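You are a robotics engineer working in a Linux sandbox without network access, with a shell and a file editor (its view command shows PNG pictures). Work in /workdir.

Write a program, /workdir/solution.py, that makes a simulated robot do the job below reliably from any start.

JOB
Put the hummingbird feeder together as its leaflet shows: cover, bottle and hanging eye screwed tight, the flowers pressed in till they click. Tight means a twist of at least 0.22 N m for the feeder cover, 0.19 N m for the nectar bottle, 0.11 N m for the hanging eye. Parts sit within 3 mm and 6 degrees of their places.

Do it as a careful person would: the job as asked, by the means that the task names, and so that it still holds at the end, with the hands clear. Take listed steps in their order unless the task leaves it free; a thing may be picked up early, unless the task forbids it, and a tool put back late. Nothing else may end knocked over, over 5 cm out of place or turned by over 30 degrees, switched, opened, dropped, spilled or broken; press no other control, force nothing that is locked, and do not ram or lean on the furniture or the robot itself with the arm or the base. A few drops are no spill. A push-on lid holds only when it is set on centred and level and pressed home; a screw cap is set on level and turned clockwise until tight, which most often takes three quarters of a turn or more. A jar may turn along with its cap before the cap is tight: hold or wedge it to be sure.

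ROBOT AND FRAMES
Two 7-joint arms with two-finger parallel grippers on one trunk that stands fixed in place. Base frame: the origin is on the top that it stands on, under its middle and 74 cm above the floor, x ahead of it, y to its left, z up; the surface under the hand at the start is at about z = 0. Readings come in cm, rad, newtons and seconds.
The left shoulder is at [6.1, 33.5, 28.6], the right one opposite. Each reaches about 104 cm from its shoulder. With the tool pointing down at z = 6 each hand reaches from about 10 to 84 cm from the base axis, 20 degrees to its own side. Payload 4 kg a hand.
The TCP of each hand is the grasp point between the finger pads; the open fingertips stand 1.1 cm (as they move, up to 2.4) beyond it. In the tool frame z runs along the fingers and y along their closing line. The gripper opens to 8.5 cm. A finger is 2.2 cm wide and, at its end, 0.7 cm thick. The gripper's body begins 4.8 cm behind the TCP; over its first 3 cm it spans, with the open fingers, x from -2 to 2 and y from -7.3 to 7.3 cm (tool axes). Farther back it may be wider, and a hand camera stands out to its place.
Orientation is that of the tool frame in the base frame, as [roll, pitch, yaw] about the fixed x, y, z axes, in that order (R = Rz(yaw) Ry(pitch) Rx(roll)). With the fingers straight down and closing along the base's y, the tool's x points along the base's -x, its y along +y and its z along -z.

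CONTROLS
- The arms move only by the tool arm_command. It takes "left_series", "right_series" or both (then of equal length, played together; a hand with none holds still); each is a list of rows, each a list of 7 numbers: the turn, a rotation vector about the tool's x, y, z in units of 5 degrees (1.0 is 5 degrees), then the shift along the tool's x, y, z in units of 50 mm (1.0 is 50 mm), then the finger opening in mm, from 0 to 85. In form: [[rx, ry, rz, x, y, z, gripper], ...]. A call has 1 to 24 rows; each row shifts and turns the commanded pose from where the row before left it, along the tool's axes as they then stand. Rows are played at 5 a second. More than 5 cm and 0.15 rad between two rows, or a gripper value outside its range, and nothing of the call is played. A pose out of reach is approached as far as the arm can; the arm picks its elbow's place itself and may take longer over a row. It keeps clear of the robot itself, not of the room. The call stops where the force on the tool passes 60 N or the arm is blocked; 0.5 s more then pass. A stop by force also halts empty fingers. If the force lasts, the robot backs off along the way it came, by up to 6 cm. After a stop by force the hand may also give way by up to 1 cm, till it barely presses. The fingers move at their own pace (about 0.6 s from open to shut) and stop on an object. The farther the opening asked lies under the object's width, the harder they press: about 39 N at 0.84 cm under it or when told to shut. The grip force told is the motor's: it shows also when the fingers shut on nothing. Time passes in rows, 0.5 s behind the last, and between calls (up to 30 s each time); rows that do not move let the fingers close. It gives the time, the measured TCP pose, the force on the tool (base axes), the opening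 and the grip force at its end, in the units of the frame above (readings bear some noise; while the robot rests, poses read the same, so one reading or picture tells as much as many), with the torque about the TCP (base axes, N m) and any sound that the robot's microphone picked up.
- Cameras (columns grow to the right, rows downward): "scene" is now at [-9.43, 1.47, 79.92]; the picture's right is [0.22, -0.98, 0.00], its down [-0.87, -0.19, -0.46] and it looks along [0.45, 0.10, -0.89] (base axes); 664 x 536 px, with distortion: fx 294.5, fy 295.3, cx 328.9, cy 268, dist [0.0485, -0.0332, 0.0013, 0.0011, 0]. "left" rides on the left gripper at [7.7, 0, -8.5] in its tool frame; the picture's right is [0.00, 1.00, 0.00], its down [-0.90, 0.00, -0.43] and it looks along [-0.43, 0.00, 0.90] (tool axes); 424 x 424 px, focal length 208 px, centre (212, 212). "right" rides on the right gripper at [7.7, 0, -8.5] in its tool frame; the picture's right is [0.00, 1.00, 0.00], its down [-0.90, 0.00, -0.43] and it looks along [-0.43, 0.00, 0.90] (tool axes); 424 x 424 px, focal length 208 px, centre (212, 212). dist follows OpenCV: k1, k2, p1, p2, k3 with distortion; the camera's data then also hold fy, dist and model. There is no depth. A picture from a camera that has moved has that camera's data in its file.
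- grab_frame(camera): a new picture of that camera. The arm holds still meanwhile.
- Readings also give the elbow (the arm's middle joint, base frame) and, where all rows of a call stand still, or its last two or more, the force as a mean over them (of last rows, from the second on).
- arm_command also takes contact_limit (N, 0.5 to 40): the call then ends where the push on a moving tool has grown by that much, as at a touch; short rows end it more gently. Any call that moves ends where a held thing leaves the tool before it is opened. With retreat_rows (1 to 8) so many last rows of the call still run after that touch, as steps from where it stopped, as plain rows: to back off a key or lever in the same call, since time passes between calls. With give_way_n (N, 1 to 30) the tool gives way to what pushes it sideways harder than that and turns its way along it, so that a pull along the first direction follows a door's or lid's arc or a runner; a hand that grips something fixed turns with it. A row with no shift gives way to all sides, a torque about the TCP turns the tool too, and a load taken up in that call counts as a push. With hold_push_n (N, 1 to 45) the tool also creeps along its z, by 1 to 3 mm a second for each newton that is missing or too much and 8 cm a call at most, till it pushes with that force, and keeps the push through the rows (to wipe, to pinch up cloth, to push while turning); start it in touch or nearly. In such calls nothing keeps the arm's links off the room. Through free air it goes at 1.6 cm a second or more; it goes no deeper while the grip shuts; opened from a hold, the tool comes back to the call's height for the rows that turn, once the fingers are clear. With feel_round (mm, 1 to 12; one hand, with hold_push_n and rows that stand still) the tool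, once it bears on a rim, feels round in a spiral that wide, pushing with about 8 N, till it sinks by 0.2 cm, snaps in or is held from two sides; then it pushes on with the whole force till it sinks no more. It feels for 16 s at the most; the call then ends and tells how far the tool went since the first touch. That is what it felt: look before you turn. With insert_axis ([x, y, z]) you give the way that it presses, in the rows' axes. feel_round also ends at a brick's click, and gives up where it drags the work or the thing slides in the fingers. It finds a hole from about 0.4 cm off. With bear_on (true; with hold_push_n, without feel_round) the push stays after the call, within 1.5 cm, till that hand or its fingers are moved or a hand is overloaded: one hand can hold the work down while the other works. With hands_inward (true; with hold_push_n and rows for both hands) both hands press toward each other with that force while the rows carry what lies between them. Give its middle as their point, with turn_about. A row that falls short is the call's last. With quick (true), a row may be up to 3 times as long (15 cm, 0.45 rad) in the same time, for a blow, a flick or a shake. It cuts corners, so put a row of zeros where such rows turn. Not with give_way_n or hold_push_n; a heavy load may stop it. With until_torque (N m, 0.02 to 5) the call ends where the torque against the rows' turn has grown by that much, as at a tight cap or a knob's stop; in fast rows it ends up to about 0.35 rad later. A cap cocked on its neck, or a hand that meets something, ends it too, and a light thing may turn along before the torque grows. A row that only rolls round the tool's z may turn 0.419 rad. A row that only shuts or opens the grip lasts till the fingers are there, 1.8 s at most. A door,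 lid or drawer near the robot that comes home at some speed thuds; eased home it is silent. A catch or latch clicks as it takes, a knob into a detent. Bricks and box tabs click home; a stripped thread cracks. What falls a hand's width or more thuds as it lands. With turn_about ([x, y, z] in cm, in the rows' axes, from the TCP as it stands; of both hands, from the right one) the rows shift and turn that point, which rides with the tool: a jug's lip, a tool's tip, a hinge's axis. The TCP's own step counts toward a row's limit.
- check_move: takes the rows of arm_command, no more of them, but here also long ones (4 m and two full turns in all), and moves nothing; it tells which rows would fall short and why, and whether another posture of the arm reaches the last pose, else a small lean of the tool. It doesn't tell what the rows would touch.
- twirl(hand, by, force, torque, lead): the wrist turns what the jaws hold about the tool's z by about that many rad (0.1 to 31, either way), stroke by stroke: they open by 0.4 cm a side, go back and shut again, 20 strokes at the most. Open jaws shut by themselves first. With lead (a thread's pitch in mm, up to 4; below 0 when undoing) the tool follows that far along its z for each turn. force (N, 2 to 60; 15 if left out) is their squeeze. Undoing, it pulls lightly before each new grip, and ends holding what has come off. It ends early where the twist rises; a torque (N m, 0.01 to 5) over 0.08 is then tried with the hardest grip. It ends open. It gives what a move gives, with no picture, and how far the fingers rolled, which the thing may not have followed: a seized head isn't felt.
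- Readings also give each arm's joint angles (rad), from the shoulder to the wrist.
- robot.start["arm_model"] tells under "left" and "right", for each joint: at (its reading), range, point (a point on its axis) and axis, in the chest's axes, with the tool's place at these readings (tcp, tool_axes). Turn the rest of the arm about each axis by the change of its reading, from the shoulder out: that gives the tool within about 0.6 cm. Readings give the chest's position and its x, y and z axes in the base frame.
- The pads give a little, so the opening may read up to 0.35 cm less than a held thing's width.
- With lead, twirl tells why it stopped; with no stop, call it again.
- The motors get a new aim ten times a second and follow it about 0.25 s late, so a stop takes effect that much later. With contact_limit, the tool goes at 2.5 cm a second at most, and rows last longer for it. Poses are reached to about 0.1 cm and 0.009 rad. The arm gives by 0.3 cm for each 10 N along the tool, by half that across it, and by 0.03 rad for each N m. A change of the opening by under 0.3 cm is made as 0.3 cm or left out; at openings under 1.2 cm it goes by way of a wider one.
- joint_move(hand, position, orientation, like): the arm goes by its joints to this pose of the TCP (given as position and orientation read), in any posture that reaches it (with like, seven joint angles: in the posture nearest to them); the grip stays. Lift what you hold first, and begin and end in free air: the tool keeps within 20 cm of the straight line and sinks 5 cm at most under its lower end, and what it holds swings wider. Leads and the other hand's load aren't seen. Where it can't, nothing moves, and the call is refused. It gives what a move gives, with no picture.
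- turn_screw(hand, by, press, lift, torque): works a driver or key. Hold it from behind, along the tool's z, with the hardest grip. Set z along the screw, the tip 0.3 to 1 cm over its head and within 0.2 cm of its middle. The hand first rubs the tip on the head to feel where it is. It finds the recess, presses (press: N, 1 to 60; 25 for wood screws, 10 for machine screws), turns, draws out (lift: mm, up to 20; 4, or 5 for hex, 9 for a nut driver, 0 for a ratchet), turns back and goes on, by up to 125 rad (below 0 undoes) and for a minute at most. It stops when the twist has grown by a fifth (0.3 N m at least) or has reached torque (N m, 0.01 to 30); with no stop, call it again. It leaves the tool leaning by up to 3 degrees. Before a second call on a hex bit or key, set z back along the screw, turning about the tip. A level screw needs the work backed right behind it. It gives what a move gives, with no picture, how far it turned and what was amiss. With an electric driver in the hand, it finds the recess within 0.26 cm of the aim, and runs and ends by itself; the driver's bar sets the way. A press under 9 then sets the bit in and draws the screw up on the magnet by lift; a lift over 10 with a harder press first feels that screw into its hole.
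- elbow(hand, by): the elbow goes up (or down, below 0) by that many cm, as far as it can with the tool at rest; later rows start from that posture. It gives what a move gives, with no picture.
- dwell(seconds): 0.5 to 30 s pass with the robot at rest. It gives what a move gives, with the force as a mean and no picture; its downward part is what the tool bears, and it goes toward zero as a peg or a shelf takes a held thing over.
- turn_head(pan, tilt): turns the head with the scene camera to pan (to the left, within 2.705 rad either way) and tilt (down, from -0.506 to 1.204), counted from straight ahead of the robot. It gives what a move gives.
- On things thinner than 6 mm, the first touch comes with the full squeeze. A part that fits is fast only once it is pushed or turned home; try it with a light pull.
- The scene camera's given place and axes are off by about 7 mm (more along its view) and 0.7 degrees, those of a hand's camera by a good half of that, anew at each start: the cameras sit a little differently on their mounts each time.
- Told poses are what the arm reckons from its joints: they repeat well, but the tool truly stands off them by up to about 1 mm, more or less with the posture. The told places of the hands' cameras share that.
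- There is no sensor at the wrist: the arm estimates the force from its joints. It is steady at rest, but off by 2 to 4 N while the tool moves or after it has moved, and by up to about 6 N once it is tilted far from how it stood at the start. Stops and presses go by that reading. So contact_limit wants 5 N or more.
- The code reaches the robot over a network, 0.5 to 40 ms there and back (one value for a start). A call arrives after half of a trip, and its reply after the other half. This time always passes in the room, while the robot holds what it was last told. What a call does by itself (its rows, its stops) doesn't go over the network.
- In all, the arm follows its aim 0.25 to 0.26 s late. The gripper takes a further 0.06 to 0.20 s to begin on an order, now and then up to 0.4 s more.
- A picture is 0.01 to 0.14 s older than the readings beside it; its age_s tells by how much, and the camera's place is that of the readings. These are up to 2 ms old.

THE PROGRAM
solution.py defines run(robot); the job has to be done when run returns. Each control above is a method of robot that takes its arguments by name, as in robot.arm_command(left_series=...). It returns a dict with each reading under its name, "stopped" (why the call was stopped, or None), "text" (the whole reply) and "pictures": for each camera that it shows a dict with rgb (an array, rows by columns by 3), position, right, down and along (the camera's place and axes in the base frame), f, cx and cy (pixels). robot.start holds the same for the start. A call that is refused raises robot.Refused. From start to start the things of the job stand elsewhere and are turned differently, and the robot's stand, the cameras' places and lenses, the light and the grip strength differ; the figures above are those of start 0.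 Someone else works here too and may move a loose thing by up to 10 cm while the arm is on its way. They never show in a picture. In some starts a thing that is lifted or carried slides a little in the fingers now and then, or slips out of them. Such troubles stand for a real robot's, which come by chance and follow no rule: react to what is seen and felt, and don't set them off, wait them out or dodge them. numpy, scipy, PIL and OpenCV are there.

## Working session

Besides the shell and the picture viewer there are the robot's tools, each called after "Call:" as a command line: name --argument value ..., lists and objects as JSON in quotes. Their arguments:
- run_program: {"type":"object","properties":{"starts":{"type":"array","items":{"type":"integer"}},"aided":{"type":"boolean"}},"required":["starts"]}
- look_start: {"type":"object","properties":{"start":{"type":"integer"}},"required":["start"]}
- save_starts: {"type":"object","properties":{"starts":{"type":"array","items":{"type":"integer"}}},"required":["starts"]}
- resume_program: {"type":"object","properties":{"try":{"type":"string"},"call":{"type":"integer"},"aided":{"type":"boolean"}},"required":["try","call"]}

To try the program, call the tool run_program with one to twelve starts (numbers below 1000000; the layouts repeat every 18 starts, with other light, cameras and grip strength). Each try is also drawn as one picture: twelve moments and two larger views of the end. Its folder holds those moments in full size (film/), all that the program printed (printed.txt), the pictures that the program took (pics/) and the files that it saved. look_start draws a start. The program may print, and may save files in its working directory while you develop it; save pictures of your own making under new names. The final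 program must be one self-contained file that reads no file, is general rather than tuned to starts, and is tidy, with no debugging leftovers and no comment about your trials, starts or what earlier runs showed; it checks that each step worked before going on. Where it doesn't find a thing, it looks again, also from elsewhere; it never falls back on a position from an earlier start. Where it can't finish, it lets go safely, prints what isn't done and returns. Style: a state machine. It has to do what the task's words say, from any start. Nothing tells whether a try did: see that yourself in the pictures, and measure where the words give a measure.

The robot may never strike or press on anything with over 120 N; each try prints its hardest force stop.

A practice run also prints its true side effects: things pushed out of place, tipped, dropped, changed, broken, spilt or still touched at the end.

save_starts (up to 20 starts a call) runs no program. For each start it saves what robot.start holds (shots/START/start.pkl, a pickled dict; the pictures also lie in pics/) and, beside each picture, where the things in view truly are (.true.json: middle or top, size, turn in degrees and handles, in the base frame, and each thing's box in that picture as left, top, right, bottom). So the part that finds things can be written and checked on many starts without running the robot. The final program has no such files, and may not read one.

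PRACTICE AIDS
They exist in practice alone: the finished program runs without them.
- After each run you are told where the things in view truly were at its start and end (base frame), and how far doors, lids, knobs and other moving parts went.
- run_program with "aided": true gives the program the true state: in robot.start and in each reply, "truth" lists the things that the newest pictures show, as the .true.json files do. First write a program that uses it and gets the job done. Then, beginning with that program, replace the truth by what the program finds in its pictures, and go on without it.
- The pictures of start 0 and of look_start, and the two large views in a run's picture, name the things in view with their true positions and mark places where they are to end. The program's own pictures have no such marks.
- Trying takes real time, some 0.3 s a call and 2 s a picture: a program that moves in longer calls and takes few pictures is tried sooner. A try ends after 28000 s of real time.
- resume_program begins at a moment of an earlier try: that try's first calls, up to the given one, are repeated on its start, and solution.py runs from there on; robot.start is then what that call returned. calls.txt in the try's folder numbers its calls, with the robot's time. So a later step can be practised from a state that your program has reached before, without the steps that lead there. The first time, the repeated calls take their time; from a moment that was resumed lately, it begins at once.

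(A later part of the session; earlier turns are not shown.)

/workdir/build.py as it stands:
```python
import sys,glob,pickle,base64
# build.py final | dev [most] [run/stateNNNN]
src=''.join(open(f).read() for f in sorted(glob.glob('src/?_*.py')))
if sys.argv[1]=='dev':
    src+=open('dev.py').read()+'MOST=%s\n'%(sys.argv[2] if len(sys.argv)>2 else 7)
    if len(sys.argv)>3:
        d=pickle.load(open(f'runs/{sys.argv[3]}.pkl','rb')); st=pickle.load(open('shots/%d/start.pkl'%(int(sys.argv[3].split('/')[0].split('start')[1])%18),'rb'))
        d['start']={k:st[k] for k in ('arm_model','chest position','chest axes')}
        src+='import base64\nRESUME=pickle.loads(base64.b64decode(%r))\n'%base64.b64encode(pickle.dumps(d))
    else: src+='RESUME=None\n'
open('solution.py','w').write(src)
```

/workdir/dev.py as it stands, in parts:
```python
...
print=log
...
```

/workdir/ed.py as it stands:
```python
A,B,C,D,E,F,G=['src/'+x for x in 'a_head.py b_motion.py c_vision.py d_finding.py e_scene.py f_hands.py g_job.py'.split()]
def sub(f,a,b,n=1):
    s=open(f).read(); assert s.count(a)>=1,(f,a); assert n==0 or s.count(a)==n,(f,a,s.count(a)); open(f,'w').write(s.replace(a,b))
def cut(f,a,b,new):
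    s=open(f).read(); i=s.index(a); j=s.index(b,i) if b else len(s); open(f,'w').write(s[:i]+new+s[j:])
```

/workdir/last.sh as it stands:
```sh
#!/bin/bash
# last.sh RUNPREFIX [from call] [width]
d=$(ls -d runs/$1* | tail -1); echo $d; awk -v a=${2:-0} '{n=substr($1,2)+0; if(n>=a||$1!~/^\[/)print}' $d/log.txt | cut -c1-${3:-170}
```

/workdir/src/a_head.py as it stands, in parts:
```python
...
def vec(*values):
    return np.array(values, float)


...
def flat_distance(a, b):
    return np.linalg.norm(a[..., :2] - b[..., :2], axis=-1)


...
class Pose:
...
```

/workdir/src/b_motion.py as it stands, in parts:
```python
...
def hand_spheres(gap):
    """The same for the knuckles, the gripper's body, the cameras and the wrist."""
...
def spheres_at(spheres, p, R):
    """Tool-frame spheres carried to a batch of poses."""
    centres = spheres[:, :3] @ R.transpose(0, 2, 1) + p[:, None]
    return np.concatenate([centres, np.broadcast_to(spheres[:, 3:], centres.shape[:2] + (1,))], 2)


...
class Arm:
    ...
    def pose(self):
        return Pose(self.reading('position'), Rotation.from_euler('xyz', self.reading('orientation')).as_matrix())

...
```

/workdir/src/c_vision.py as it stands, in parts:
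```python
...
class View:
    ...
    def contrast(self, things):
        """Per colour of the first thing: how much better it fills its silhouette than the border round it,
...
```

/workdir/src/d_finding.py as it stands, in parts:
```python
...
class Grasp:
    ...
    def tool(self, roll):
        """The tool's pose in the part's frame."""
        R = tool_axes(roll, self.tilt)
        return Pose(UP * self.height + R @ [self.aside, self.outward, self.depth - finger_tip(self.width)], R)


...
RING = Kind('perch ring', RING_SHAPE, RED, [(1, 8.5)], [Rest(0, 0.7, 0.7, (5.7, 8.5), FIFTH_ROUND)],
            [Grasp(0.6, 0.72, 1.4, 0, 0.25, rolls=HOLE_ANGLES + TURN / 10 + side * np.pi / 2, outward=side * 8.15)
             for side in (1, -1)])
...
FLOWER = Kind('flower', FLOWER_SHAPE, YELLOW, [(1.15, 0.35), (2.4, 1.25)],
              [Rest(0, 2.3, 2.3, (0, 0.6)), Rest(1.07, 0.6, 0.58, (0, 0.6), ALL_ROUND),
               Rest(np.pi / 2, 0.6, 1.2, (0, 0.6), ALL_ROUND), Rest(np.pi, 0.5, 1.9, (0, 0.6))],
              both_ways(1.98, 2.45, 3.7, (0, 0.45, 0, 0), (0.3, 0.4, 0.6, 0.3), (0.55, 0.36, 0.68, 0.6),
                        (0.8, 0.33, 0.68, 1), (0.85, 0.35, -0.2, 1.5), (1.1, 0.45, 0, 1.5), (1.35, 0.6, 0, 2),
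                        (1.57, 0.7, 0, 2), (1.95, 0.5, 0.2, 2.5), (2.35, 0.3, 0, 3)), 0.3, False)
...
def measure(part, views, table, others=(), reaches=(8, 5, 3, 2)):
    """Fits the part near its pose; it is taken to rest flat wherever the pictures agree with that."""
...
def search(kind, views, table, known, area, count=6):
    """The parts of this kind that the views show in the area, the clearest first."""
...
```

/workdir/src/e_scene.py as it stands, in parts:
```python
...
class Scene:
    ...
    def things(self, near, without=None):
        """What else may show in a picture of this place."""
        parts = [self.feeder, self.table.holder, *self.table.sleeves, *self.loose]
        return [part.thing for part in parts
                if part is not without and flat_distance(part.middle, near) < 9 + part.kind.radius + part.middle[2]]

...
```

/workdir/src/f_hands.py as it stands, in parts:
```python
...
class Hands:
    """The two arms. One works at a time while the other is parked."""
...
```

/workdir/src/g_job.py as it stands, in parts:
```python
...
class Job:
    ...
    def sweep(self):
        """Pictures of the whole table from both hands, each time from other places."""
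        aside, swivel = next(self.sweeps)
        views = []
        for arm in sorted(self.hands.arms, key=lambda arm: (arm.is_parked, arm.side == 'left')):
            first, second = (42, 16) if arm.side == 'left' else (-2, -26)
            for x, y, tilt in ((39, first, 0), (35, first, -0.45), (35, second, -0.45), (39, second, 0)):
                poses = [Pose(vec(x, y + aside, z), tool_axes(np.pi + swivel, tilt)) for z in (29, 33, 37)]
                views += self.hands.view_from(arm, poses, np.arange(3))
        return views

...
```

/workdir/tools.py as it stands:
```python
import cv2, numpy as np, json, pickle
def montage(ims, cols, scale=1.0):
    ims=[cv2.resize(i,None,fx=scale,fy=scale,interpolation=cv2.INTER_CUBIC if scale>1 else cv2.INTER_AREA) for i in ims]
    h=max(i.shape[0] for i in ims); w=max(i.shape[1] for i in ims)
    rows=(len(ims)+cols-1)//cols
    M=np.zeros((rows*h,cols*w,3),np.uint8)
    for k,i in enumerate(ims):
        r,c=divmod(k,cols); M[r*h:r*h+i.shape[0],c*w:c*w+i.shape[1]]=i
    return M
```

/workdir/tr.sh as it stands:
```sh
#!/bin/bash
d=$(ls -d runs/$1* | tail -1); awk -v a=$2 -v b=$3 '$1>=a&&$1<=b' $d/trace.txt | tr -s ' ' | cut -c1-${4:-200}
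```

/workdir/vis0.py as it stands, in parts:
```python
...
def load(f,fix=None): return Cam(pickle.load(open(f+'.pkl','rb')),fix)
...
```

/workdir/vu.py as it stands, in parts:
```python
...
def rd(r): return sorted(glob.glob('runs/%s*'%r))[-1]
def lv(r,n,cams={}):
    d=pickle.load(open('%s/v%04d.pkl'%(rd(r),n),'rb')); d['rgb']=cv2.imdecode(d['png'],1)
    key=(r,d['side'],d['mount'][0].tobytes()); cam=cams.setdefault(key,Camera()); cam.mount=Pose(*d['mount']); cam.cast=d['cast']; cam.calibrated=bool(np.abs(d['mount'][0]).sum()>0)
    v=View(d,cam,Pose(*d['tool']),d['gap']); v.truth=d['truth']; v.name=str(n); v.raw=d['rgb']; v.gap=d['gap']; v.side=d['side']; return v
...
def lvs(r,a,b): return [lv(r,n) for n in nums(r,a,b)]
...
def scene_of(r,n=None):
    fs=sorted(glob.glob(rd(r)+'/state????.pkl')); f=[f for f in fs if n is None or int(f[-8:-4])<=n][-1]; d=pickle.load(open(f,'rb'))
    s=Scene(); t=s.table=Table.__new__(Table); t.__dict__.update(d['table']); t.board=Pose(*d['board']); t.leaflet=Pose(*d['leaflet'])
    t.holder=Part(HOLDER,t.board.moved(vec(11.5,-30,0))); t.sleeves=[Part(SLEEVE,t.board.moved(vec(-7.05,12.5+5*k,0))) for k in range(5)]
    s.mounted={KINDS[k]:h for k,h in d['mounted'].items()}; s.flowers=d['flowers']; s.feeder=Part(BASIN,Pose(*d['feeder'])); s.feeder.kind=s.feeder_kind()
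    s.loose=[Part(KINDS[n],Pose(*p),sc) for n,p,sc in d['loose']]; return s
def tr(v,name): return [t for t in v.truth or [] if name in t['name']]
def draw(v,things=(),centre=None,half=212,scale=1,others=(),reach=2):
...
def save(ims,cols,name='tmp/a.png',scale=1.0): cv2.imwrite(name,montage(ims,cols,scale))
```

```bash
cd /workdir; cat > u6.py <<'EOF'
from vu import *
r='024_start8'; V=lvs(r,0,40)
for v in V: print(v.name,v.side,v.tool.p,v.pose.p,v.pose.axis)
save([draw(v) for v in V[:8]],4)
EOF
python3 u6.py; ./tr.sh 024_start8 0 24 150 | cut -d' ' -f1-5,13-30
```

```text
4 right [38.95 -2.01 29.04] [31.2  -2.03 37.53] [ 0.43  0.   -0.9 ]
6 right [34.99 -1.95 29.04] [24.31 -2.01 33.3 ] [ 0.78  0.01 -0.62]
8 right [ 34.86 -26.08  28.91] [ 24.21 -26.11  33.22] [ 0.78  0.   -0.63]
11 right [ 38.99 -26.    29.06] [ 31.21 -26.02  37.55] [ 0.43  0.   -0.9 ]
16 left [38.99 41.97 28.94] [31.19 41.91 37.3 ] [ 0.43  0.   -0.9 ]
18 left [34.97 42.07 29.05] [24.29 42.02 33.22] [ 0.78  0.   -0.63]
21 left [35.03 15.91 29.1 ] [24.36 15.89 33.29] [ 0.78 -0.   -0.62]
23 left [38.98 16.04 29.03] [31.29 16.   37.45] [ 0.42  0.   -0.91]
25 left [31.08 24.25 13.88] [31.01 16.52 22.26] [ 0.    0.43 -0.9 ]
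27 left [32.18 23.21 18.14] [24.43 23.15 26.48] [ 0.43  0.   -0.9 ]
30 left [31.13 22.27 13.95] [31.03 29.95 22.29] [ 0.   -0.43 -0.9 ]
35 right [31.71 24.54 13.64] [31.65 16.84 22.12] [ 0.    0.43 -0.9 ]
38 right [32.3  23.54 17.73] [24.5  23.56 26.22] [ 0.43 -0.   -0.9 ]
40 right [31.31 22.47 13.6 ] [31.33 30.19 22.07] [-0.01 -0.43 -0.9 ]
1 4.6 joint l n1 g0 {} p[23.02 58. 32.02] o[-3.14 0. -2.84] F[-1.5 -2.2 0.4] T[ 0.26 -0.02 0.07] gap 8.52 
2 5.3 arm_c l n1 g85 {} p[23.01 57.99 32.01] o[-3.14 -0.01 -2.84] F[-1.2 -1.1 0.6] T[ 0.03 -0.03 0.07] gap 8.52 
3 6.5 arm_c r n3 g85 {} p[38.95 -2.01 29.04] o[3.14 0. 3.14] F[ 0.8 -1.8 -1.1] T[ 0.35 0.2 -0.04] gap 8.52
5 8.1 arm_c r n5 -0.66] g85 {} p[34.99 -1.95 29.04] o[-3.14 0.45 -3.13] F[-0.6 -1. 0.3] T[ 0.11 -0.12 -0.09] gap 8.5
7 10.3 arm_c r n8 0.04] g85 {} p[ 34.86 -26.08 28.91] o[3.14 0.45 3.14] F[-1.2 -0.2 -0.6] T[ 0. -0.01 -0.1 ]
9 14.3 joint r n1 g0 {} p[ 38.99 -26.02 28.93] o[-3.14 0. 3.14] F[1.6 0.9 0. ] T[-0.26 0.36 -0.2 ] gap
10 15.0 arm_c r n1 g85 {} p[ 38.99 -26. 29.06] o[-3.14 0. 3.14] F[1.7 1.2 0. ] T[-0.27 0.27 -0.21] gap 8.52
12 20.5 arm_c r n24 -1.41] g85 {} p[ 35.92 -44.59 30.58] o[-3.14 0.01 -0.08] F[ 0.1 -1.5 0.7] T[ 0.07 0.01 -0.15]
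13 25.8 arm_c r n24 -1.45] g85 {} p[ 23.64 -57.64 31.98] o[3.14 0. 2.97] F[ 0.5 -1.6 -1. ] T[ 0.1 0.2
14 26.5 arm_c r n1 g85 {} p[ 23.1 -57.97 32.13] o[-3.14 -0.01 2.84] F[ 0.3 -0.5 1.1] T[ 0.1 0.07 -0.02] gap
15 29.9 arm_c l n14 2.97] g85 {} p[38.99 41.97 28.94] o[ 3.14 0. -3.14] F[-1.3 -1. 0.6] T[ 0.06 -0.15 0.01] gap
17 31.3 arm_c l n4 -0.73] g85 {} p[34.97 42.07 29.05] o[3.14 0.45 3.14] F[-0.6 -0.6 -0.4] T[ 0.05 -0.08 0.23] gap 8.
19 36.8 arm_c l n24 4.07] g85 {} p[37.79 29.02 29.02] o[ 3.13 0.45 -0.07] F[-1.4 -1.9 1.5] T[ 0.21 -0.01 -0.11] ga
20 41.9 arm_c l n23 -4.14] g85 {} p[35.03 15.91 29.1 ] o[-3.14 0.45 -3.14] F[-1.9 -1. 0.6] T[ 0.1 -0.12 0.12] gap
22 43.5 arm_c l n5 g85 {} p[38.98 16.04 29.03] o[ 3.14 -0.01 3.14] F[-1.8 -1.4 0. ] T[-0.06 -0.16 -0.02] gap 8.5
24 47.3 arm_c l n12 15. ] g85 {} p[31.08 24.25 13.88] o[-3.14 0. -1.57] F[-2.3 -2.4 2. ] T[ 0.18 -0.33 0.09]
```

```bash
cd /workdir; python3 - <<'EOF'
from ed import *
sub(G,"((39, first, 0), (35, first, -0.45), (35, second, -0.45), (39, second, 0))","((39, first, 0), (31, first, 0.4), (31, second, 0.4), (39, second, 0))")
EOF
python3 build.py dev 3
```

```text
(no output)
```

Call:
run_program --starts '[4,0,1,8]' --aided true

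```text
start 4: the program ran to its end; ended at 816 s after 461 calls; force stops 0; side effects: none; picture: runs/025_start4/film.png
truly, at the start (base frame, cm): perch ring middle [42.5, 29.5, 1.4], turned -90.0 degrees; ant moat middle [38.9, -17.2, 2.0], turned -90.0 degrees; feeder cover middle [20.6, -21.5, 2.6], turned -33.0 degrees; feeding flower middle [19.8, 23.3, 2.1], turned 99.0 degrees; feeding flower middle [25.6, -0.3, 2.1], turned 0.0 degrees; feeding flower middle [27.3, 36.7, 2.1], turned 55.0 degrees; feeding flower middle [25.6, 21.8, 2.1], turned -58.0 degrees; feeding flower middle [19.5, 38.3, 2.1], turned -89.0 degrees; nectar bottle middle [47.4, -24.0, 9.3], turned -90.0 degrees; hanging eye middle [47.6, -16.2, 1.6], turned -124.0 degrees; folded teal t-shirt middle [44.0, -41.3, 3.1], turned -89.0 degrees; nectar basin middle [31.4, 8.5, 2.6], turned -90.0 degrees; folded blue t-shirt middle [43.8, -41.0, 1.0], turned -91.0 degrees; teal board middle [35.9, 6.0, 1.3], turned -90.0 degrees; hummingbird feeder leaflet middle [63.3, 6.0, 13.3], turned -90.0 degrees; wooden tray middle [24.0, -38.0, 1.6], turned -90.0 degrees
truly, at the end (base frame, cm): perch ring middle [30.9, 8.7, 2.0], turned 174.0 degrees; ant moat middle [31.0, 8.6, 19.1], turned -94.0 degrees; feeder cover middle [31.0, 8.7, 5.0], turned -48.0 degrees; feeding flower middle [32.7, 4.8, 4.7], turned 97.0 degrees; feeding flower middle [27.8, 5.8, 4.7], turned -13.0 degrees; feeding flower middle [35.3, 9.1, 4.7], turned -25.0 degrees; feeding flower middle [31.9, 12.9, 4.7], turned -73.0 degrees; feeding flower middle [27.3, 10.9, 4.7], turned -79.0 degrees; nectar bottle middle [31.0, 8.7, 13.1], turned 64.0 degrees; hanging eye middle [37.7, -12.1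, 1.6], turned -30.0 degrees; dryer ball middle [24.7, 49.5, 3.2], turned -90.0 degrees; wash basket middle [36.9, 54.0, 2.8], turned -90.0 degrees; orange t-shirt middle [41.9, 53.2, 3.8], its own corners (two of the hem, then the upper outer ends) [[40.4, 51.2, 0.5], [41.2, 56.3, 0.6], [38.4, 61.6, 0.5], [47.0, 48.6, 0.5]], the middle of its top edge [41.5, 55.8, 7.4], 18% lying open; wooden tray middle [24.0, -38.0, 1.6], turned -90.0 degrees; folded teal t-shirt middle [44.0, -41.3, 3.1], turned -89.0 degrees; folded blue t-shirt middle [43.8, -41.0, 1.0], turned -91.0 degrees
[352 592s] setback: joint_move was refused: it found no way there; nothing moved
[395 688s] setback: the feeder is not where it was
[445 792s] setback: the feeder is not where it was
[460 816s] not done: set the hanging eye on, screw the hanging eye tight

start 0: the program ran to its end; ended at 847 s after 495 calls; force stops 0; side effects: none; picture: runs/025_start0/film.png
truly, at the start (base frame, cm): perch ring middle [42.5, 44.5, 1.4], turned -90.0 degrees; ant moat middle [47.3, -1.5, 2.0], turned 89.0 degrees; feeder cover middle [16.9, -7.0, 2.4], turned 166.0 degrees; feeding flower middle [22.2, 33.2, 2.1], turned -132.0 degrees; feeding flower middle [18.4, 26.5, 1.2], turned 133.0 degrees; feeding flower middle [25.8, 7.5, 2.1], turned -103.0 degrees; feeding flower middle [22.7, 38.8, 2.1], turned 60.0 degrees; nectar bottle middle [47.4, -9.0, 9.3], turned -90.0 degrees; hanging eye middle [33.9, 2.9, 1.6], turned 44.0 degrees; teal board middle [35.9, 21.0, 1.3], turned -90.0 degrees; nectar basin middle [31.4, 23.5, 2.6], turned -90.0 degrees; orange t-shirt middle [41.9, 68.2, 3.8], its own corners (two of the hem, then the upper outer ends) [[40.4, 66.2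, 0.5], [41.2, 71.3, 0.6], [38.4, 76.6, 0.5], [47.0, 63.6, 0.5]], the middle of its top edge [41.5, 70.8, 7.4], 18% lying open; hummingbird feeder leaflet middle [63.3, 21.0, 13.3], turned -90.0 degrees; dryer ball middle [24.7, 64.5, 3.2], turned -90.0 degrees; wash basket middle [36.9, 69.0, 2.8], turned -90.0 degrees; folded teal t-shirt middle [44.0, -26.3, 3.1], turned -89.0 degrees
truly, at the end (base frame, cm): perch ring middle [31.4, 23.9, 2.0], turned -101.0 degrees; ant moat middle [31.3, 23.8, 19.1], turned 85.0 degrees; feeder cover middle [31.4, 23.8, 5.0], turned 163.0 degrees; feeding flower middle [32.8, 19.8, 4.7], turned -144.0 degrees; feeding flower middle [32.6, 27.9, 4.7], turned 128.0 degrees; feeding flower middle [27.9, 26.3, 4.7], turned -146.0 degrees; feeding flower middle [28.0, 21.2, 4.7], turned -117.0 degrees; feeding flower middle [35.7, 23.9, 4.7], turned -30.0 degrees; nectar bottle middle [31.4, 23.8, 13.1], turned 79.0 degrees; hanging eye middle [31.4, 23.8, 22.6], turned 175.0 degrees; dryer ball middle [24.7, 64.5, 3.2], turned -90.0 degrees; orange t-shirt middle [41.9, 68.2, 3.8], its own corners (two of the hem, then the upper outer ends) [[40.4, 66.2, 0.5], [41.2, 71.3, 0.6], [38.4, 76.6, 0.5], [47.0, 63.6, 0.5]], the middle of its top edge [41.5, 70.8, 7.4], 18% lying open; wash basket middle [36.9, 69.0, 2.8], turned -90.0 degrees
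[46 118s] setback: the perch ring is not where it was
[495 847s] the feeder is put together

start 1: the program ran to its end; ended at 959 s after 467 calls; force stops 0; side effects: none; picture: runs/025_start1/film.png
truly, at the start (base frame, cm): perch ring middle [42.5, 44.5, 1.4], turned -90.0 degrees; ant moat middle [35.9, 11.8, 2.0], turned -20.0 degrees; feeder cover middle [23.3, 2.8, 2.6], turned -172.0 degrees; feeding flower middle [27.9, 50.4, 2.1], turned -11.0 degrees; feeding flower middle [23.0, 47.8, 2.1], turned 141.0 degrees; feeding flower middle [16.7, 35.4, 1.2], turned -107.0 degrees; feeding flower middle [22.3, 39.4, 2.1], turned 149.0 degrees; feeding flower middle [25.6, 55.3, 2.1], turned 179.0 degrees; nectar bottle middle [58.4, -5.5, 2.8], turned 35.0 degrees; hanging eye middle [46.7, -1.9, 1.6], turned 162.0 degrees; orange t-shirt middle [41.9, 68.2, 3.8], its own corners (two of the hem, then the upper outer ends) [[40.4, 66.2, 0.5], [41.2, 71.3, 0.6], [38.4, 76.6, 0.5], [47.0, 63.6, 0.5]], the middle of its top edge [41.5, 70.8, 7.4], 18% lying open; nectar basin middle [31.4, 23.5, 2.6], turned -90.0 degrees; teal board middle [35.9, 21.0, 1.3], turned -90.0 degrees; hummingbird feeder leaflet middle [63.3, 21.0, 13.3], turned -90.0 degrees; dryer ball middle [24.7, 64.5, 3.2], turned -90.0 degrees; wash basket middle [36.9, 69.0, 2.8], turned -90.0 degrees
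truly, at the end (base frame, cm): perch ring middle [30.9, 23.7, 2.0], turned -159.0 degrees; ant moat middle [35.9, 11.8, 2.0], turned -20.0 degrees; feeder cover middle [31.0, 23.7, 5.0], turned 151.0 degrees; feeding flower middle [31.5, 19.4, 4.7], turned 15.0 degrees; feeding flower middle [27.1, 21.8, 4.7], turned -148.0 degrees; feeding flower middle [16.6, 35.3, 0.8], turned -66.0 degrees; feeding flower middle [28.0, 26.8, 4.7], turned 154.0 degrees; feeding flower middle [35.2, 22.8, 4.7], turned -139.0 degrees; nectar bottle middle [58.4, -5.5, 2.8], turned 35.0 degrees; hanging eye middle [46.7, -1.8, 1.6], turned 162.0 degrees; dryer ball middle [24.7, 64.5, 3.2], turned -90.0 degrees; orange t-shirt middle [41.9, 68.2, 3.8], its own corners (two of the hem, then the upper outer ends) [[40.4, 66.2, 0.5], [41.2, 71.3, 0.6], [38.4, 76.6, 0.5], [47.0, 63.6, 0.5]], the middle of its top edge [41.5, 70.8, 7.4], 18% lying open; wash basket middle [36.9, 69.0, 2.8], turned -90.0 degrees
[123 230s] setback: no room to turn the feeder cover
[188 388s] setback: no room to turn the feeder cover
[265 532s] setback: the fingers shut to 0.0 cm at the flower
[402 778s] setback: no arm gets to the part
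[462 930s] setback: no arm gets to the part
[467 959s] not done: press the flowers in, set the bottle in, screw the bottle tight, put the ant moat over the stud, set the hanging eye on, screw the hanging eye tight

start 8: the program ran to its end; ended at 1199 s after 607 calls; force stops 0; side effects: none; picture: runs/025_start8/film.png
truly, at the start (base frame, cm): perch ring middle [42.5, 44.5, 1.4], turned -90.0 degrees; ant moat middle [34.2, 5.4, 2.0], turned 156.0 degrees; feeder cover middle [22.5, 1.5, 2.6], turned 87.0 degrees; feeding flower middle [21.6, 33.7, 2.1], turned -148.0 degrees; feeding flower middle [26.7, 48.4, 2.1], turned 32.0 degrees; feeding flower middle [17.8, 46.8, 1.2], turned -69.0 degrees; feeding flower middle [24.6, 54.0, 2.1], turned 62.0 degrees; feeding flower middle [17.1, 25.2, 1.2], turned -103.0 degrees; nectar bottle middle [47.4, -9.0, 9.3], turned -90.0 degrees; hanging eye middle [46.8, -1.0, 1.6], turned 71.0 degrees; teal board middle [35.9, 21.0, 1.3], turned -90.0 degrees; dryer ball middle [24.7, 64.5, 3.2], turned -90.0 degrees; nectar basin middle [31.4, 23.5, 2.6], turned -90.0 degrees; wash basket middle [36.9, 69.0, 2.8], turned -90.0 degrees; hummingbird feeder leaflet middle [63.3, 21.0, 13.3], turned -90.0 degrees; orange t-shirt middle [41.9, 68.2, 3.8], its own corners (two of the hem, then the upper outer ends) [[40.4, 66.2, 0.5], [41.2, 71.3, 0.6], [38.4, 76.6, 0.5], [47.0, 63.6, 0.5]], the middle of its top edge [41.5, 70.8, 7.4], 18% lying open
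truly, at the end (base frame, cm): perch ring middle [31.2, 24.0, 2.0], turned -128.0 degrees; ant moat middle [31.3, 23.9, 19.1], turned 164.0 degrees; feeder cover middle [31.3, 24.0, 5.0], turned 83.0 degrees; feeding flower middle [28.2, 26.9, 4.7], turned 175.0 degrees; feeding flower middle [35.6, 23.4, 4.7], turned 12.0 degrees; feeding flower middle [33.1, 27.8, 4.7], turned -137.0 degrees; feeding flower middle [32.1, 19.7, 4.7], turned 75.0 degrees; feeding flower middle [27.5, 21.9, 4.7], turned -120.0 degrees; nectar bottle middle [31.3, 24.0, 13.1], turned 84.0 degrees; hanging eye middle [38.0, 3.4, 1.6], turned -165.0 degrees; dryer ball middle [24.7, 64.5, 3.2], turned -90.0 degrees; orange t-shirt middle [41.9, 68.2, 3.8], its own corners (two of the hem, then the upper outer ends) [[40.4, 66.2, 0.5], [41.2, 71.3, 0.6], [38.4, 76.6, 0.5], [47.0, 63.6, 0.5]], the middle of its top edge [41.5, 70.8, 7.4], 18% lying open; wash basket middle [36.9, 69.0, 2.8], turned -90.0 degrees
[209 433s] setback: the flower is not where it was
[491 972s] setback: the feeder is not where it was
[543 1072s] setback: the feeder is not where it was
[594 1174s] setback: the feeder is not where it was
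[607 1199s] not done: set the hanging eye on, screw the hanging eye tight
```

```bash
cd /workdir; echo == 4; ./last.sh 025_start4 325 165 | grep -v -e 'step:' -e stock | head -24; echo == 0; ./last.sh 025_start0 40 165 | sed -n '12,16p'; ./last.sh 025_start0 385 165 | grep -v stock | tail -32
```

```text
== 4
runs/025_start4
[325 557s]   held moat [ 38.94 -17.31   6.12] lean 0 ERR [ 0.04 -0.01  0.02] t0 ch [ 0.07 -0.04  0.01] 0.2d TRUE [ 0.11 -0.01  1.58]
[327 560s]   held moat [36.52  3.01 27.85] lean 0 ERR [ 0.02 -0.09  0.05] t1 ch [ 0.   -0.02  0.  ] 0.2d TRUE [0.06 0.03 1.61]
[327 560s]   seen feeder [31.    8.65  2.6 ] lean 0 ERR [ 0.   -0.05  0.  ] t0 moved 0.21 score 0.53
[329 561s]   held moat [31.05  8.46 24.1 ] lean 0 ERR [-0.05 -0.04  0.  ] t0 ch [ 0.01 -0.02  0.01] 0.1d TRUE [ 0.03 -0.06  1.57]
[335 570s]   lowered [-0.0] at [-0.03  0.   -0.  ] tool z [-0.  0. -1.]
[339 573s]   seen feeder [30.99  8.63  2.61] lean 0 ERR [-0.01 -0.07  0.01] t0 moved 0.03 score 0.43
[339 573s]   on feeder moat [31.06  8.56 19.11] lean 0 ERR [ 0.06 -0.04  0.01] t0 share 0.93
[341 580s]   plan left hanging eye tilt -1.57 h 0.80 cost 2.35 tool z [ 0.15 -0.11 -0.98] to feeder
[341 580s]   seen eye [ 47.59 -16.27   1.6 ] lean 101 ERR [-0.11 -0.07 -0.  ] t101 moved 0.17 score 0.83
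[343 581s]   seen eye [ 47.6  -16.27   1.59] lean 101 ERR [-0.1  -0.07 -0.01] t101 moved 0.05 score 0.76
[349 587s]   gap 1.60
[351 588s]   held eye [ 47.64 -16.24   6.92] lean 100 ERR [ 0.04 -0.04  0.02] t101 ch [0.06 0.01 0.02] 0.7d TRUE [-1.6  -0.01  1.86]
[352 592s] setback: joint_move was refused: it found no way there; nothing moved
[357 598s]   lowered [-0.0] at [ 0.02 -0.04 -0.  ] tool z [ 0.19  0.05 -0.98]
[384 676s]   plan left hanging eye tilt -1.57 h 0.80 cost 2.62 tool z [ 0.18  0.04 -0.98] to feeder
[384 676s]   seen eye [ 37.8  -12.26   1.6 ] lean 101 ERR [ 0.   -0.06 -0.  ] t101 moved 0.14 score 0.78
[386 678s]   seen eye [ 37.81 -12.27   1.59] lean 101 ERR [ 0.01 -0.07 -0.01] t101 moved 0.02 score 0.73
[391 683s]   gap 1.60
[393 684s]   held eye [ 37.85 -12.26   6.93] lean 101 ERR [ 0.05 -0.06  0.03] t100 ch [0.01 0.01 0.  ] 0.1d TRUE [-1.63 -0.06  1.88]
[395 688s]   held eye [40.14 17.9  29.97] lean 1 ERR [ 0.14  0.1  -0.13] t0 ch [ 0.16  0.01 -0.06] 1.0d TRUE [-1.56 -0.05  1.92]
[395 688s] setback: the feeder is not where it was
[401 699s]   lowered [0.17] at [-0.06  0.02  0.17] tool z [ 0.1   0.18 -0.98]
[430 776s]   plan left hanging eye tilt -1.57 h 0.80 cost 2.58 tool z [ 0.08  0.17 -0.98] to feeder
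== 0
[40 92s] step: put the perch ring over the basin
[44 116s]   plan left perch ring tilt 0.00 h 0.60 cost 1.64 tool z [-0. -0. -1.] to feeder
[44 116s]   seen ring [42.52 44.4   1.39] lean 0 ERR [ 0.02 -0.1  -0.01] t0 moved 0.07 score 0.83
[46 118s] setback: the perch ring is not where it was
[46 118s] step: recover
[388 619s]   gap 1.60
[390 620s]   held eye [34.01  2.75  6.93] lean 104 ERR [ 0.01 -0.05  0.03] t101 ch [ 0.19  0.   -0.11] 2.9d TRUE [ 1.85 -0.03  1.79]
[393 634s]   held eye [40.11 14.65 30.09] lean 0 ERR [-0.09 -0.05  0.09] t3 ch [ 0.02 -0.05  0.04] 0.3d TRUE [1.81 0.05 1.79]
[393 634s]   seen feeder [31.14 23.74  2.59] lean 0 ERR [-0.06  0.04 -0.01] t0 moved 0.13 score 0.41
[395 636s]   held eye [31.22 23.56 25.49] lean 0 ERR [-0.08 -0.04  0.09] t2 ch [ 0.03  0.   -0.06] 0.2d TRUE [1.84 0.04 1.73]
[397 639s]   lowered [0.08] at [-0.03 -0.03  0.08] tool z [-0.5   0.86 -0.12]
[399 641s] step: screw the hanging eye tight
[399 641s]    noway right [34.42 18.08 22.09] -> [31.23 23.62 32.65] no free way for the right arm cpu 0.78
[399 641s]    noway right [34.42 18.08 22.09] -> [27.74 23.29 32.65] no free way for the right arm cpu 0.82
[404 665s]   plan left hanging eye tilt 0.00 h 3.30 cost 0.38 tool z [-0.  0. -1.] to
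[406 666s]   seen feeder [31.17 23.77  2.61] lean 0 ERR [-0.03  0.07  0.01] t0 moved 0.06 score 0.22
[406 666s]   on feeder eye [31.16 23.72 23.21] lean 0 ERR [-0.04 -0.08  0.01] t0 share 0.73
[410 672s]   gap 0.64
[411 677s]    push 7  rows 11 d [ 0.08  0.06 -0.08] F [-2.2  1.5  7. ] Tz 0.11 
[417 690s]    push 7  rows 11 d [-0.18 -0.08 -0.06] F [-1.7  1.   6.2] Tz 0.02 
[422 702s]    push 7  rows 10 d [-0.04 -0.03 -0.04] F [-3.   0.8  6.5] Tz 0.07 
[430 716s]    push 7  rows 11 d [-0.03 -0.01 -0.07] F [-2.4  1.4  6.4] Tz 0.08 
[436 729s]    push 7  rows 10 d [ 0.01 -0.01 -0.07] F [-1.3  2.4  7.3] Tz -0.03 
[441 741s]    push 7  rows 11 d [ 0.03 -0.02 -0.07] F [-1.4  0.6  8.3] Tz 0.02 
[447 753s]    push 7  rows 10 d [ 0.06 -0.04 -0.05] F [-1.4  1.6  7.5] Tz 0.03 
[453 766s]    push 7  rows 11 d [ 0.04  0.03 -0.05] F [-0.1  3.3  7.1] Tz -0.02 
[459 780s]    push 7  rows 10 d [-0.1  -0.04 -0.04] F [-1.8 -0.7  7.5] Tz 0.11 
[466 797s]    push 7  rows 11 d [ 0.09  0.03 -0.07] F [1.7 3.2 8.5] Tz 0.02 
[472 810s]    push 7  rows 10 d [-0.04 -0.02 -0.04] F [-0.8  1.5  4.1] Tz -0.03 
[477 822s]    push 7  rows 11 d [ 0.03  0.01 -0.05] F [-1.9  1.   6.8] Tz 0.42 
[485 833s]    push 7  rows 10 d [0.02 0.05 0.  ] F [ 0.8  0.7 -0.3] Tz -0.13 stopped in row 2 (left hand): 
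[486 834s]    push 10  rows 5 d [ 0.06  0.04 -0.02] F [-1.2  0.6  9.9] Tz 0.73 
[489 837s]   turned 6.09
[491 839s]   seen feeder [31.35 23.86  2.61] lean 0 ERR [-0.05  0.06  0.01] t0 moved 0.20 score 0.50
[491 839s] step: check the feeder
[495 847s] the feeder is put together
[495 847s] cpu 69.28
```

```bash
cd /workdir; echo == 1; ./last.sh 025_start1 100 165 | grep -v -e 'step:' -e stock | head -22; ./last.sh 025_start1 250 165 | grep -v -e 'step:' | awk '/stock/ && !/flower/{next}1' | head -9;  echo == 8; ./last.sh 025_start8 200 165 | grep -v -e 'step:' -e stock | head -5; ./last.sh 025_start8 478 165 | grep -v -e 'step:' -e stock | head -12
```

```text
== 1
runs/025_start1
[104 201s]    push 11  rows 15 d [ 0.02 -0.1  -0.35] F [ 1.7 -3.6 11.9] Tz -0.02 
[113 218s]    push 11  rows 18 d [-0.04  0.05 -0.16] F [ 0.  -0.2 -1.5] Tz -0.26 stopped in row 7 (right hand):
[114 219s]    push 10  rows 5 d [-0.01  0.15 -0.1 ] F [-1.8 -2.2  8.3] Tz 0.36 
[120 227s]    push 11  rows 18 d [-0.11 -0.05 -0.11] F [ 1.1 -1.  -0.3] Tz -0.28 stopped in row 2 (right hand):
[121 228s]    push 10  rows 5 d [ 0.06  0.16 -0.02] F [ 0.5 -2.2  7.6] Tz 0.35 
[123 230s] setback: no room to turn the feeder cover
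[162 360s]   plan right feeder cover tilt 0.00 h 2.60 cost 0.01 tool z [-0.01  0.   -1.  ] to
[164 362s]   seen feeder [31.09 23.37  2.52] lean 0 ERR [-0.11 -0.03 -0.08] t0 moved 0.14 score 0.55
[164 362s]   on feeder cover [31.12 23.36  5.09] lean 0 ERR [-0.08 -0.04  0.09] t0 share 0.92
[174 371s]   gap 4.20
[177 374s]    push 11  rows 11 d [ 0.01  0.08 -0.45] F [-1.3 -1.  -0.2] Tz -0.23 stopped in row 2 (right hand):
[178 376s]    push 10  rows 5 d [ 0.03  0.04 -0.08] F [-1.7 -3.1  6.9] Tz 0.06 
[185 384s]    push 11  rows 19 d [-0.08  0.15 -0.06] F [-0.6  1.3 -1.5] Tz -0.34 stopped in row 1 (right hand):
[186 385s]    push 10  rows 5 d [ 0.05  0.05 -0.07] F [-1.1  0.2  9.7] Tz 0.21 
[188 388s] setback: no room to turn the feeder cover
[218 476s]   plan right feeder cover tilt 0.00 h 2.60 cost 0.26 tool z [-0.  0. -1.] to
[220 477s]   seen feeder [30.91 23.36  2.53] lean 0 ERR [-0.09 -0.14 -0.07] t0 moved 0.15 score 0.53
[220 477s]   on feeder cover [30.96 23.36  5.1 ] lean 0 ERR [-0.04 -0.14  0.1 ] t0 share 0.91
[229 486s]   gap 4.20
[233 489s]    push 11  rows 14 d [ 0.15  0.13 -0.42] F [ 1.1  0.8 -0.9] Tz -0.20 stopped in row 2 (right hand):
[234 491s]    push 10  rows 5 d [-0.06  0.05 -0.07] F [ 0.3 -2.   7.1] Tz 0.27 
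runs/025_start1
[251 520s]   plan right flower tilt -0.30 h 1.98 cost 0.81 tool z [-0.14  0.26 -0.96] to feeder
[251 520s]   seen flower [16.66 35.38  1.2 ] lean 0 ERR [-0.04 -0.02 -0.  ] t0 moved 0.08 score 0.55
[253 521s]   seen flower [16.65 35.42  1.21] lean 0 ERR [-0.05  0.02  0.01] t0 moved 0.04 score 0.56
[254 523s]    ! right hand out of reach, approached as far as the arm can: row 6 (row 6: the arm would meet the robot's body; short by 0.4 cm and 0.0 rad)
[255 524s]    ! right hand out of reach, approached as far as the arm can: row 1 (row 1: the arm would meet the robot's body; short by 0.9 cm and 0.0 rad)
[256 524s]    ! right hand out of reach, approached as far as the arm can: row 1 (row 1: the arm would meet the robot's body; short by 0.9 cm and 0.0 rad)
[257 525s]    ! right hand out of reach, approached as far as the arm can: row 1 (row 1: the arm would meet the robot's body; short by 0.9 cm and 0.0 rad)
[258 526s]    ! right hand out of reach, approached as far as the arm can: row 1 (row 1: the arm would meet the robot's body; short by 0.9 cm and 0.0 rad)
== 8
runs/025_start8
[207 432s]   plan left flower tilt -0.80 h 1.98 cost 1.87 tool z [-0.59  0.41 -0.7 ] to feeder
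[207 432s]   seen flower [24.41 54.07  2.1 ] lean 0 ERR [-0.19  0.07  0.  ] t0 moved 0.13 score 0.36
[209 433s] setback: the flower is not where it was
[273 640s]   plan right flower tilt 0.80 h 1.98 cost 1.80 tool z [-0.19  0.69 -0.7 ] to feeder
runs/025_start8
[479 950s]   plan right hanging eye tilt -1.57 h 0.80 cost 1.99 tool z [-0.18  0.06 -0.98] to feeder
[479 950s]   seen eye [46.73 -1.03  1.6 ] lean 101 ERR [-0.07 -0.03 -0.  ] t101 moved 0.18 score 0.76
[481 951s]   seen eye [46.73 -1.03  1.59] lean 101 ERR [-0.07 -0.03 -0.01] t101 moved 0.05 score 0.75
[486 956s]   gap 1.60
[488 958s]   held eye [46.7  -1.04  6.92] lean 100 ERR [-0.1   0.06  0.02] t101 ch [ 0.05 -0.    0.03] 0.8d TRUE [-1.67 -0.03  1.85]
[491 972s]   held eye [31.3  10.93 30.18] lean 0 ERR [-0.   -0.07 -0.02] t0 ch [-0.01  0.01 -0.04] 0.3d TRUE [-1.59 -0.01  1.89]
[491 972s] setback: the feeder is not where it was
[496 980s]   lowered [0.06] at [ 0.02 -0.02  0.06] tool z [ 0.05 -0.19 -0.98]
[528 1054s]   plan right hanging eye tilt -1.57 h 0.80 cost 2.31 tool z [ 0.05 -0.18 -0.98] to feeder
[528 1054s]   seen eye [37.93  3.27  1.6 ] lean 101 ERR [-0.07  0.07  0.  ] t101 moved 0.06 score 0.82
[530 1055s]   seen eye [37.93  3.27  1.6 ] lean 101 ERR [-0.07  0.07  0.  ] t101 moved 0.01 score 0.77
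```

```bash
cd /workdir; cat > u7.py <<'EOF'
from vu import *
ims=[]
for r,n in (('025_start4',395),('025_start8',491),('025_start0',406)):
    s=scene_of(r,n); v=lv(r,n); print(r,n,{k:(round(a,2),int(b)) for k,(a,b) in v.contrast([s.feeder.thing]).items()}); ims.append(draw(v,[s.feeder.thing]))
for r,ns,kind in (('025_start0',(44,46),RING),('025_start8',(207,209),FLOWER)):
    s=scene_of(r,ns[0]); V=[lv(r,n) for n in ns]; p=min((p for p in s.loose if p.kind is kind),key=lambda p:np.linalg.norm(p.middle-V[1].tool.p))
    print(tr(V[0],kind.name.split()[-1])[:1],'\n',tr(V[1],kind.name.split()[-1])[:1]) if kind is RING else 0
    for k in (1,2):
        m=measure(p,V[:k],s.table,s.things(p.middle,p)); print(m.middle,m.score,[{k:(round(a,2),int(b)) for k,(a,b) in v.contrast([m.thing]).items()} for v in V[:k]])
    ims+=[draw(v,[m.thing],*((m.middle,40,5.3) if kind is FLOWER else ())) for v in V]
save(ims,4)
EOF
python3 u7.py
```

```text
025_start4 395 {1: (np.float64(0.66), 2367), 6: (np.float64(-0.05), 240)}
025_start8 491 {1: (np.float64(0.39), 2848), 6: (np.float64(0.02), 283)}
025_start0 406 {1: (np.float64(0.75), 6515), 2: (np.float64(0.45), 153), 3: (np.float64(0.25), 454), 4: (np.float64(0.84), 566), 6: (np.float64(0.0), 38)}
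[{'name': 'perch ring', 'centre': [42.5, 44.5, 1.4], 'size': [17.0, 17.0, 1.0], 'yaw': -90.0, 'tilt': 0, 'foot_top_z': [0.9, 1.9]}] 
 [{'name': 'perch ring', 'centre': [41.2, 37.2, 1.4], 'size': [17.0, 17.0, 1.0], 'yaw': -90.0, 'tilt': 0, 'foot_top_z': [0.9, 1.9]}]
[42.52 44.4   1.39] 0.8317653689982255 [{1: (np.float64(0.87), 12232)}]
[42.52 44.4   1.39] 0.3468392666292541 [{1: (np.float64(0.87), 12230)}, {1: (np.float64(0.01), 11162)}]
[24.41 54.07  2.1 ] 0.36137041371873774 [{2: (np.float64(0.4), 209), 4: (np.float64(0.55), 474)}]
[24.41 54.07  2.11] 0.18608623917454373 [{2: (np.float64(0.39), 216), 4: (np.float64(0.56), 470)}, {2: (np.float64(0.3), 252), 4: (np.float64(-0.06), 504)}]
```

View /workdir/tmp/a.png

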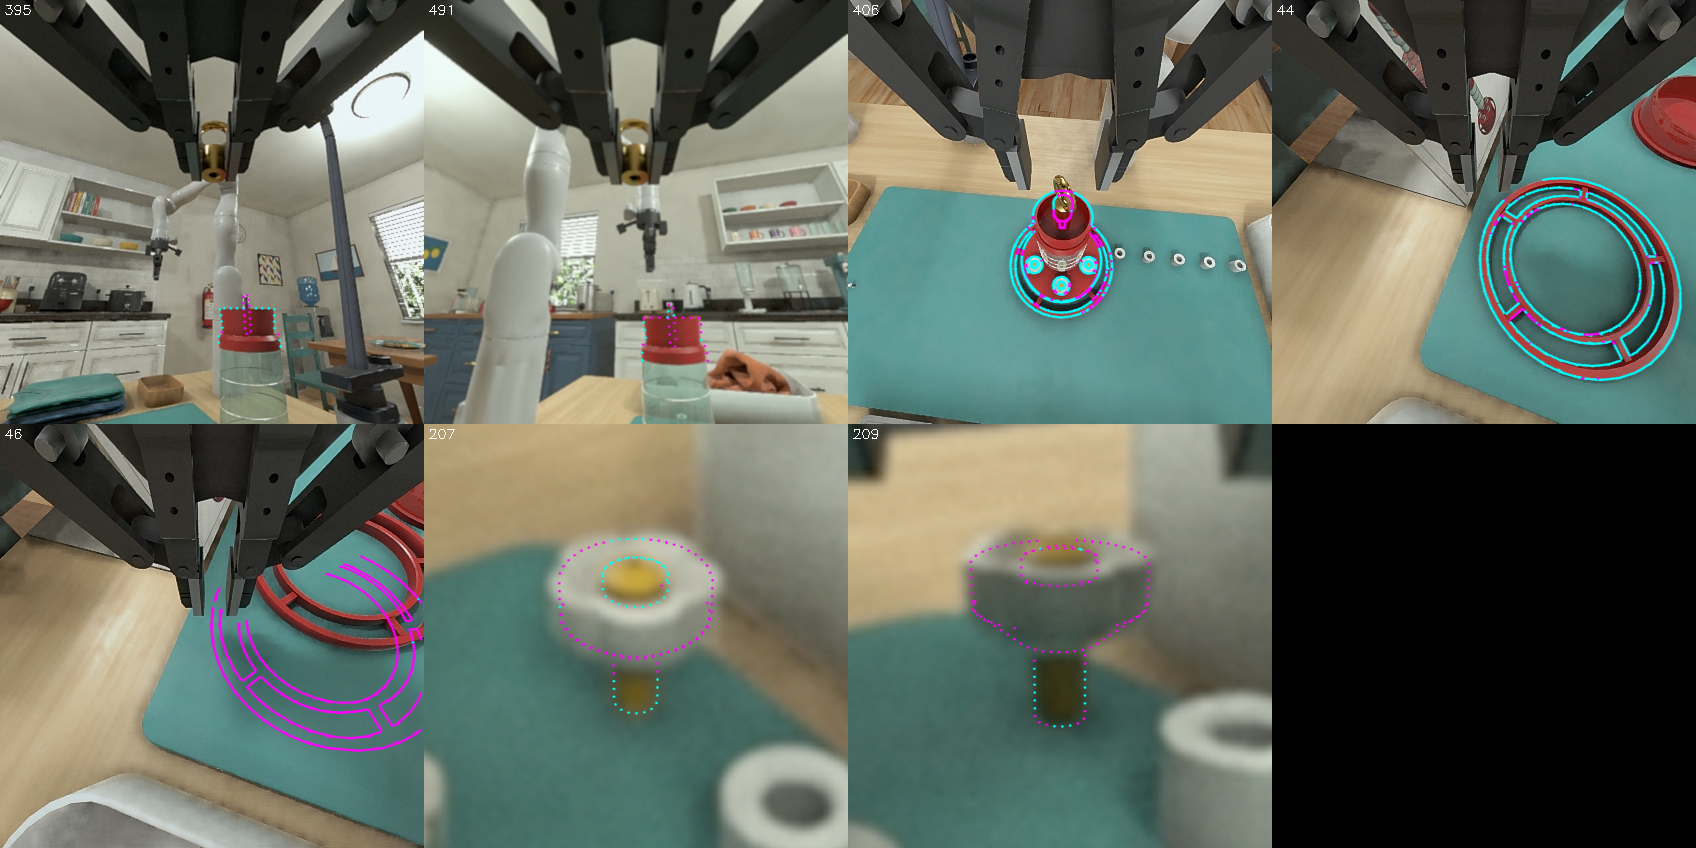

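```bash
cd /workdir; ./tr.sh 025_start1 252 262 190 | cut -d' ' -f1-5,13-40; cat >> vu.py <<'EOF'
class FakeRobot:
    Refused=KeyError
    def __init__(s,n): s.start=pickle.load(open('shots/%d/start.pkl'%(n%18),'rb'))
def hands_of(s,n):
    h=Hands(FakeRobot(n),s); h.link.last=dict(h.link.last)
    for a in h.arms:
        h.link.last[a.side+'_joint angles']=a.parked_posture.tolist(); h.link.last[a.side+'_position']=a.parking.p.tolist(); h.link.last[a.side+'_orientation']=Rotation.from_matrix(a.parking.R).as_euler('xyz').tolist()
    return h
def pose_at(r,n):
    import re
    l=[l for l in open(rd(r)+'/trace.txt') if l.startswith('%d '%n)][0]
    p,o=(vec(*re.search(' '+k+r'\[(.*?)\]',l).group(1).split()) for k in 'po'); return Pose(p,Rotation.from_euler('xyz',o).as_matrix())
EOF
cat > u8.py <<'EOF'
from vu import *
s=scene_of('025_start1',250); h=hands_of(s,1); P=pose_at('025_start1',258); print(P.p,P.R)
S=spheres_at(hand_spheres(3.7),P.p[None],P.R[None])[0]; base=h.arms[0].chain.points[0]; print(base,h.arms[0].chain.points)
d=flat_distance(S[:,:3],base)-S[:,3]
for k in np.argsort(d)[:5]: print(hand_spheres(3.7)[k],S[k],d[k])
EOF
python3 u8.py
```

```text
252 520.9 arm_c r n2 4.25] g37 {} p[17.03 34.68 6.72] o[-3.14 0.3 -1.07] F[-0.7 1.1 -0.4] T[ 0.07 -0.14 -0.11] gap 3.72 
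254 522.7 arm_c r n7 g37 {'contact_limit': 8} p[16.79 35.11 4.89] o[ 3.14 0.3 -1.07] F[ 0.5 1.3 -0.7] T[ 0.08 0.07 -0.05] gap 3.72 
255 523.5 arm_c r n1 0.85] g37 {} p[16.79 35.11 4.92] o[ 3.14 0.3 -1.07] F[ 0.4 1.2 -0.8] T[ 0.09 0.06 -0.05] gap 3.72 
256 524.2 arm_c r n1 0.88] g37 {} p[16.79 35.11 4.91] o[ 3.14 0.3 -1.07] F[ 0.5 1.3 -0.8] T[ 0.08 0.07 -0.04] gap 3.72 
257 524.9 arm_c r n1 0.87] g37 {} p[16.79 35.11 4.91] o[ 3.14 0.3 -1.07] F[ 0.4 1.2 -0.7] T[ 0.09 0.06 -0.05] gap 3.72 
258 525.6 arm_c r n1 0.87] g37 {} p[16.79 35.11 4.91] o[ 3.14 0.3 -1.07] F[ 0.4 1.3 -0.6] T[ 0.08 0.06 -0.05] gap 3.72 
259 526.3 arm_c r n1 0.61] g37 {} p[16.79 35.11 4.91] o[ 3.14 0.3 -1.07] F[ 0.4 1.3 -0.7] T[ 0.08 0.06 -0.05] gap 3.72 
260 527.0 arm_c r n1 0.61] g37 {} p[16.79 35.11 4.91] o[ 3.14 0.3 -1.07] F[ 0.5 1.2 -0.8] T[ 0.08 0.08 -0.05] gap 3.72 
261 527.8 arm_c r n1 0.43] g37 {} p[16.79 35.11 4.91] o[ 3.14 0.3 -1.07] F[ 0.4 1.2 -0.8] T[ 0.08 0.07 -0.05] gap 3.72 
262 528.5 arm_c r n1 0.43] g37 {} p[16.79 35.11 4.91] o[ 3.14 0.3 -1.07] F[ 0.4 1.2 -0.7] T[ 0.08 0.06 -0.06] gap 3.72 
[16.79 35.11  4.91] [[ 0.46 -0.88 -0.14]
 [-0.84 -0.48  0.26]
 [-0.3   0.   -0.96]]
[ 6.   33.   15.74] [[ 6.   33.   15.74]
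 [ 6.33 33.42 28.57]
 [13.74 28.46 47.64]
 [21.12 22.55 66.44]
 [35.32 36.71 60.71]
 [42.37 44.11 57.93]
 [42.41 44.14 41.18]]
[ 0.    3.75 -2.49  1.3 ] [13.86 32.66  7.29  1.3 ] 6.5619609159591805
[ 0.    4.22 -6.5   1.5 ] [14.02 31.4  11.13  1.5 ] 6.670696896777695
[ 0.   2.  -6.8  2. ] [16.01 32.39 11.41  2.  ] 8.025525894464238
[-5.2  1.5 -9.3  0.9] [14.42 36.34 15.33  0.9 ] 8.159141325889564
[ -5.2   1.5 -11.    0.9] [14.67 35.9  16.96  0.9 ] 8.236832121879784
```

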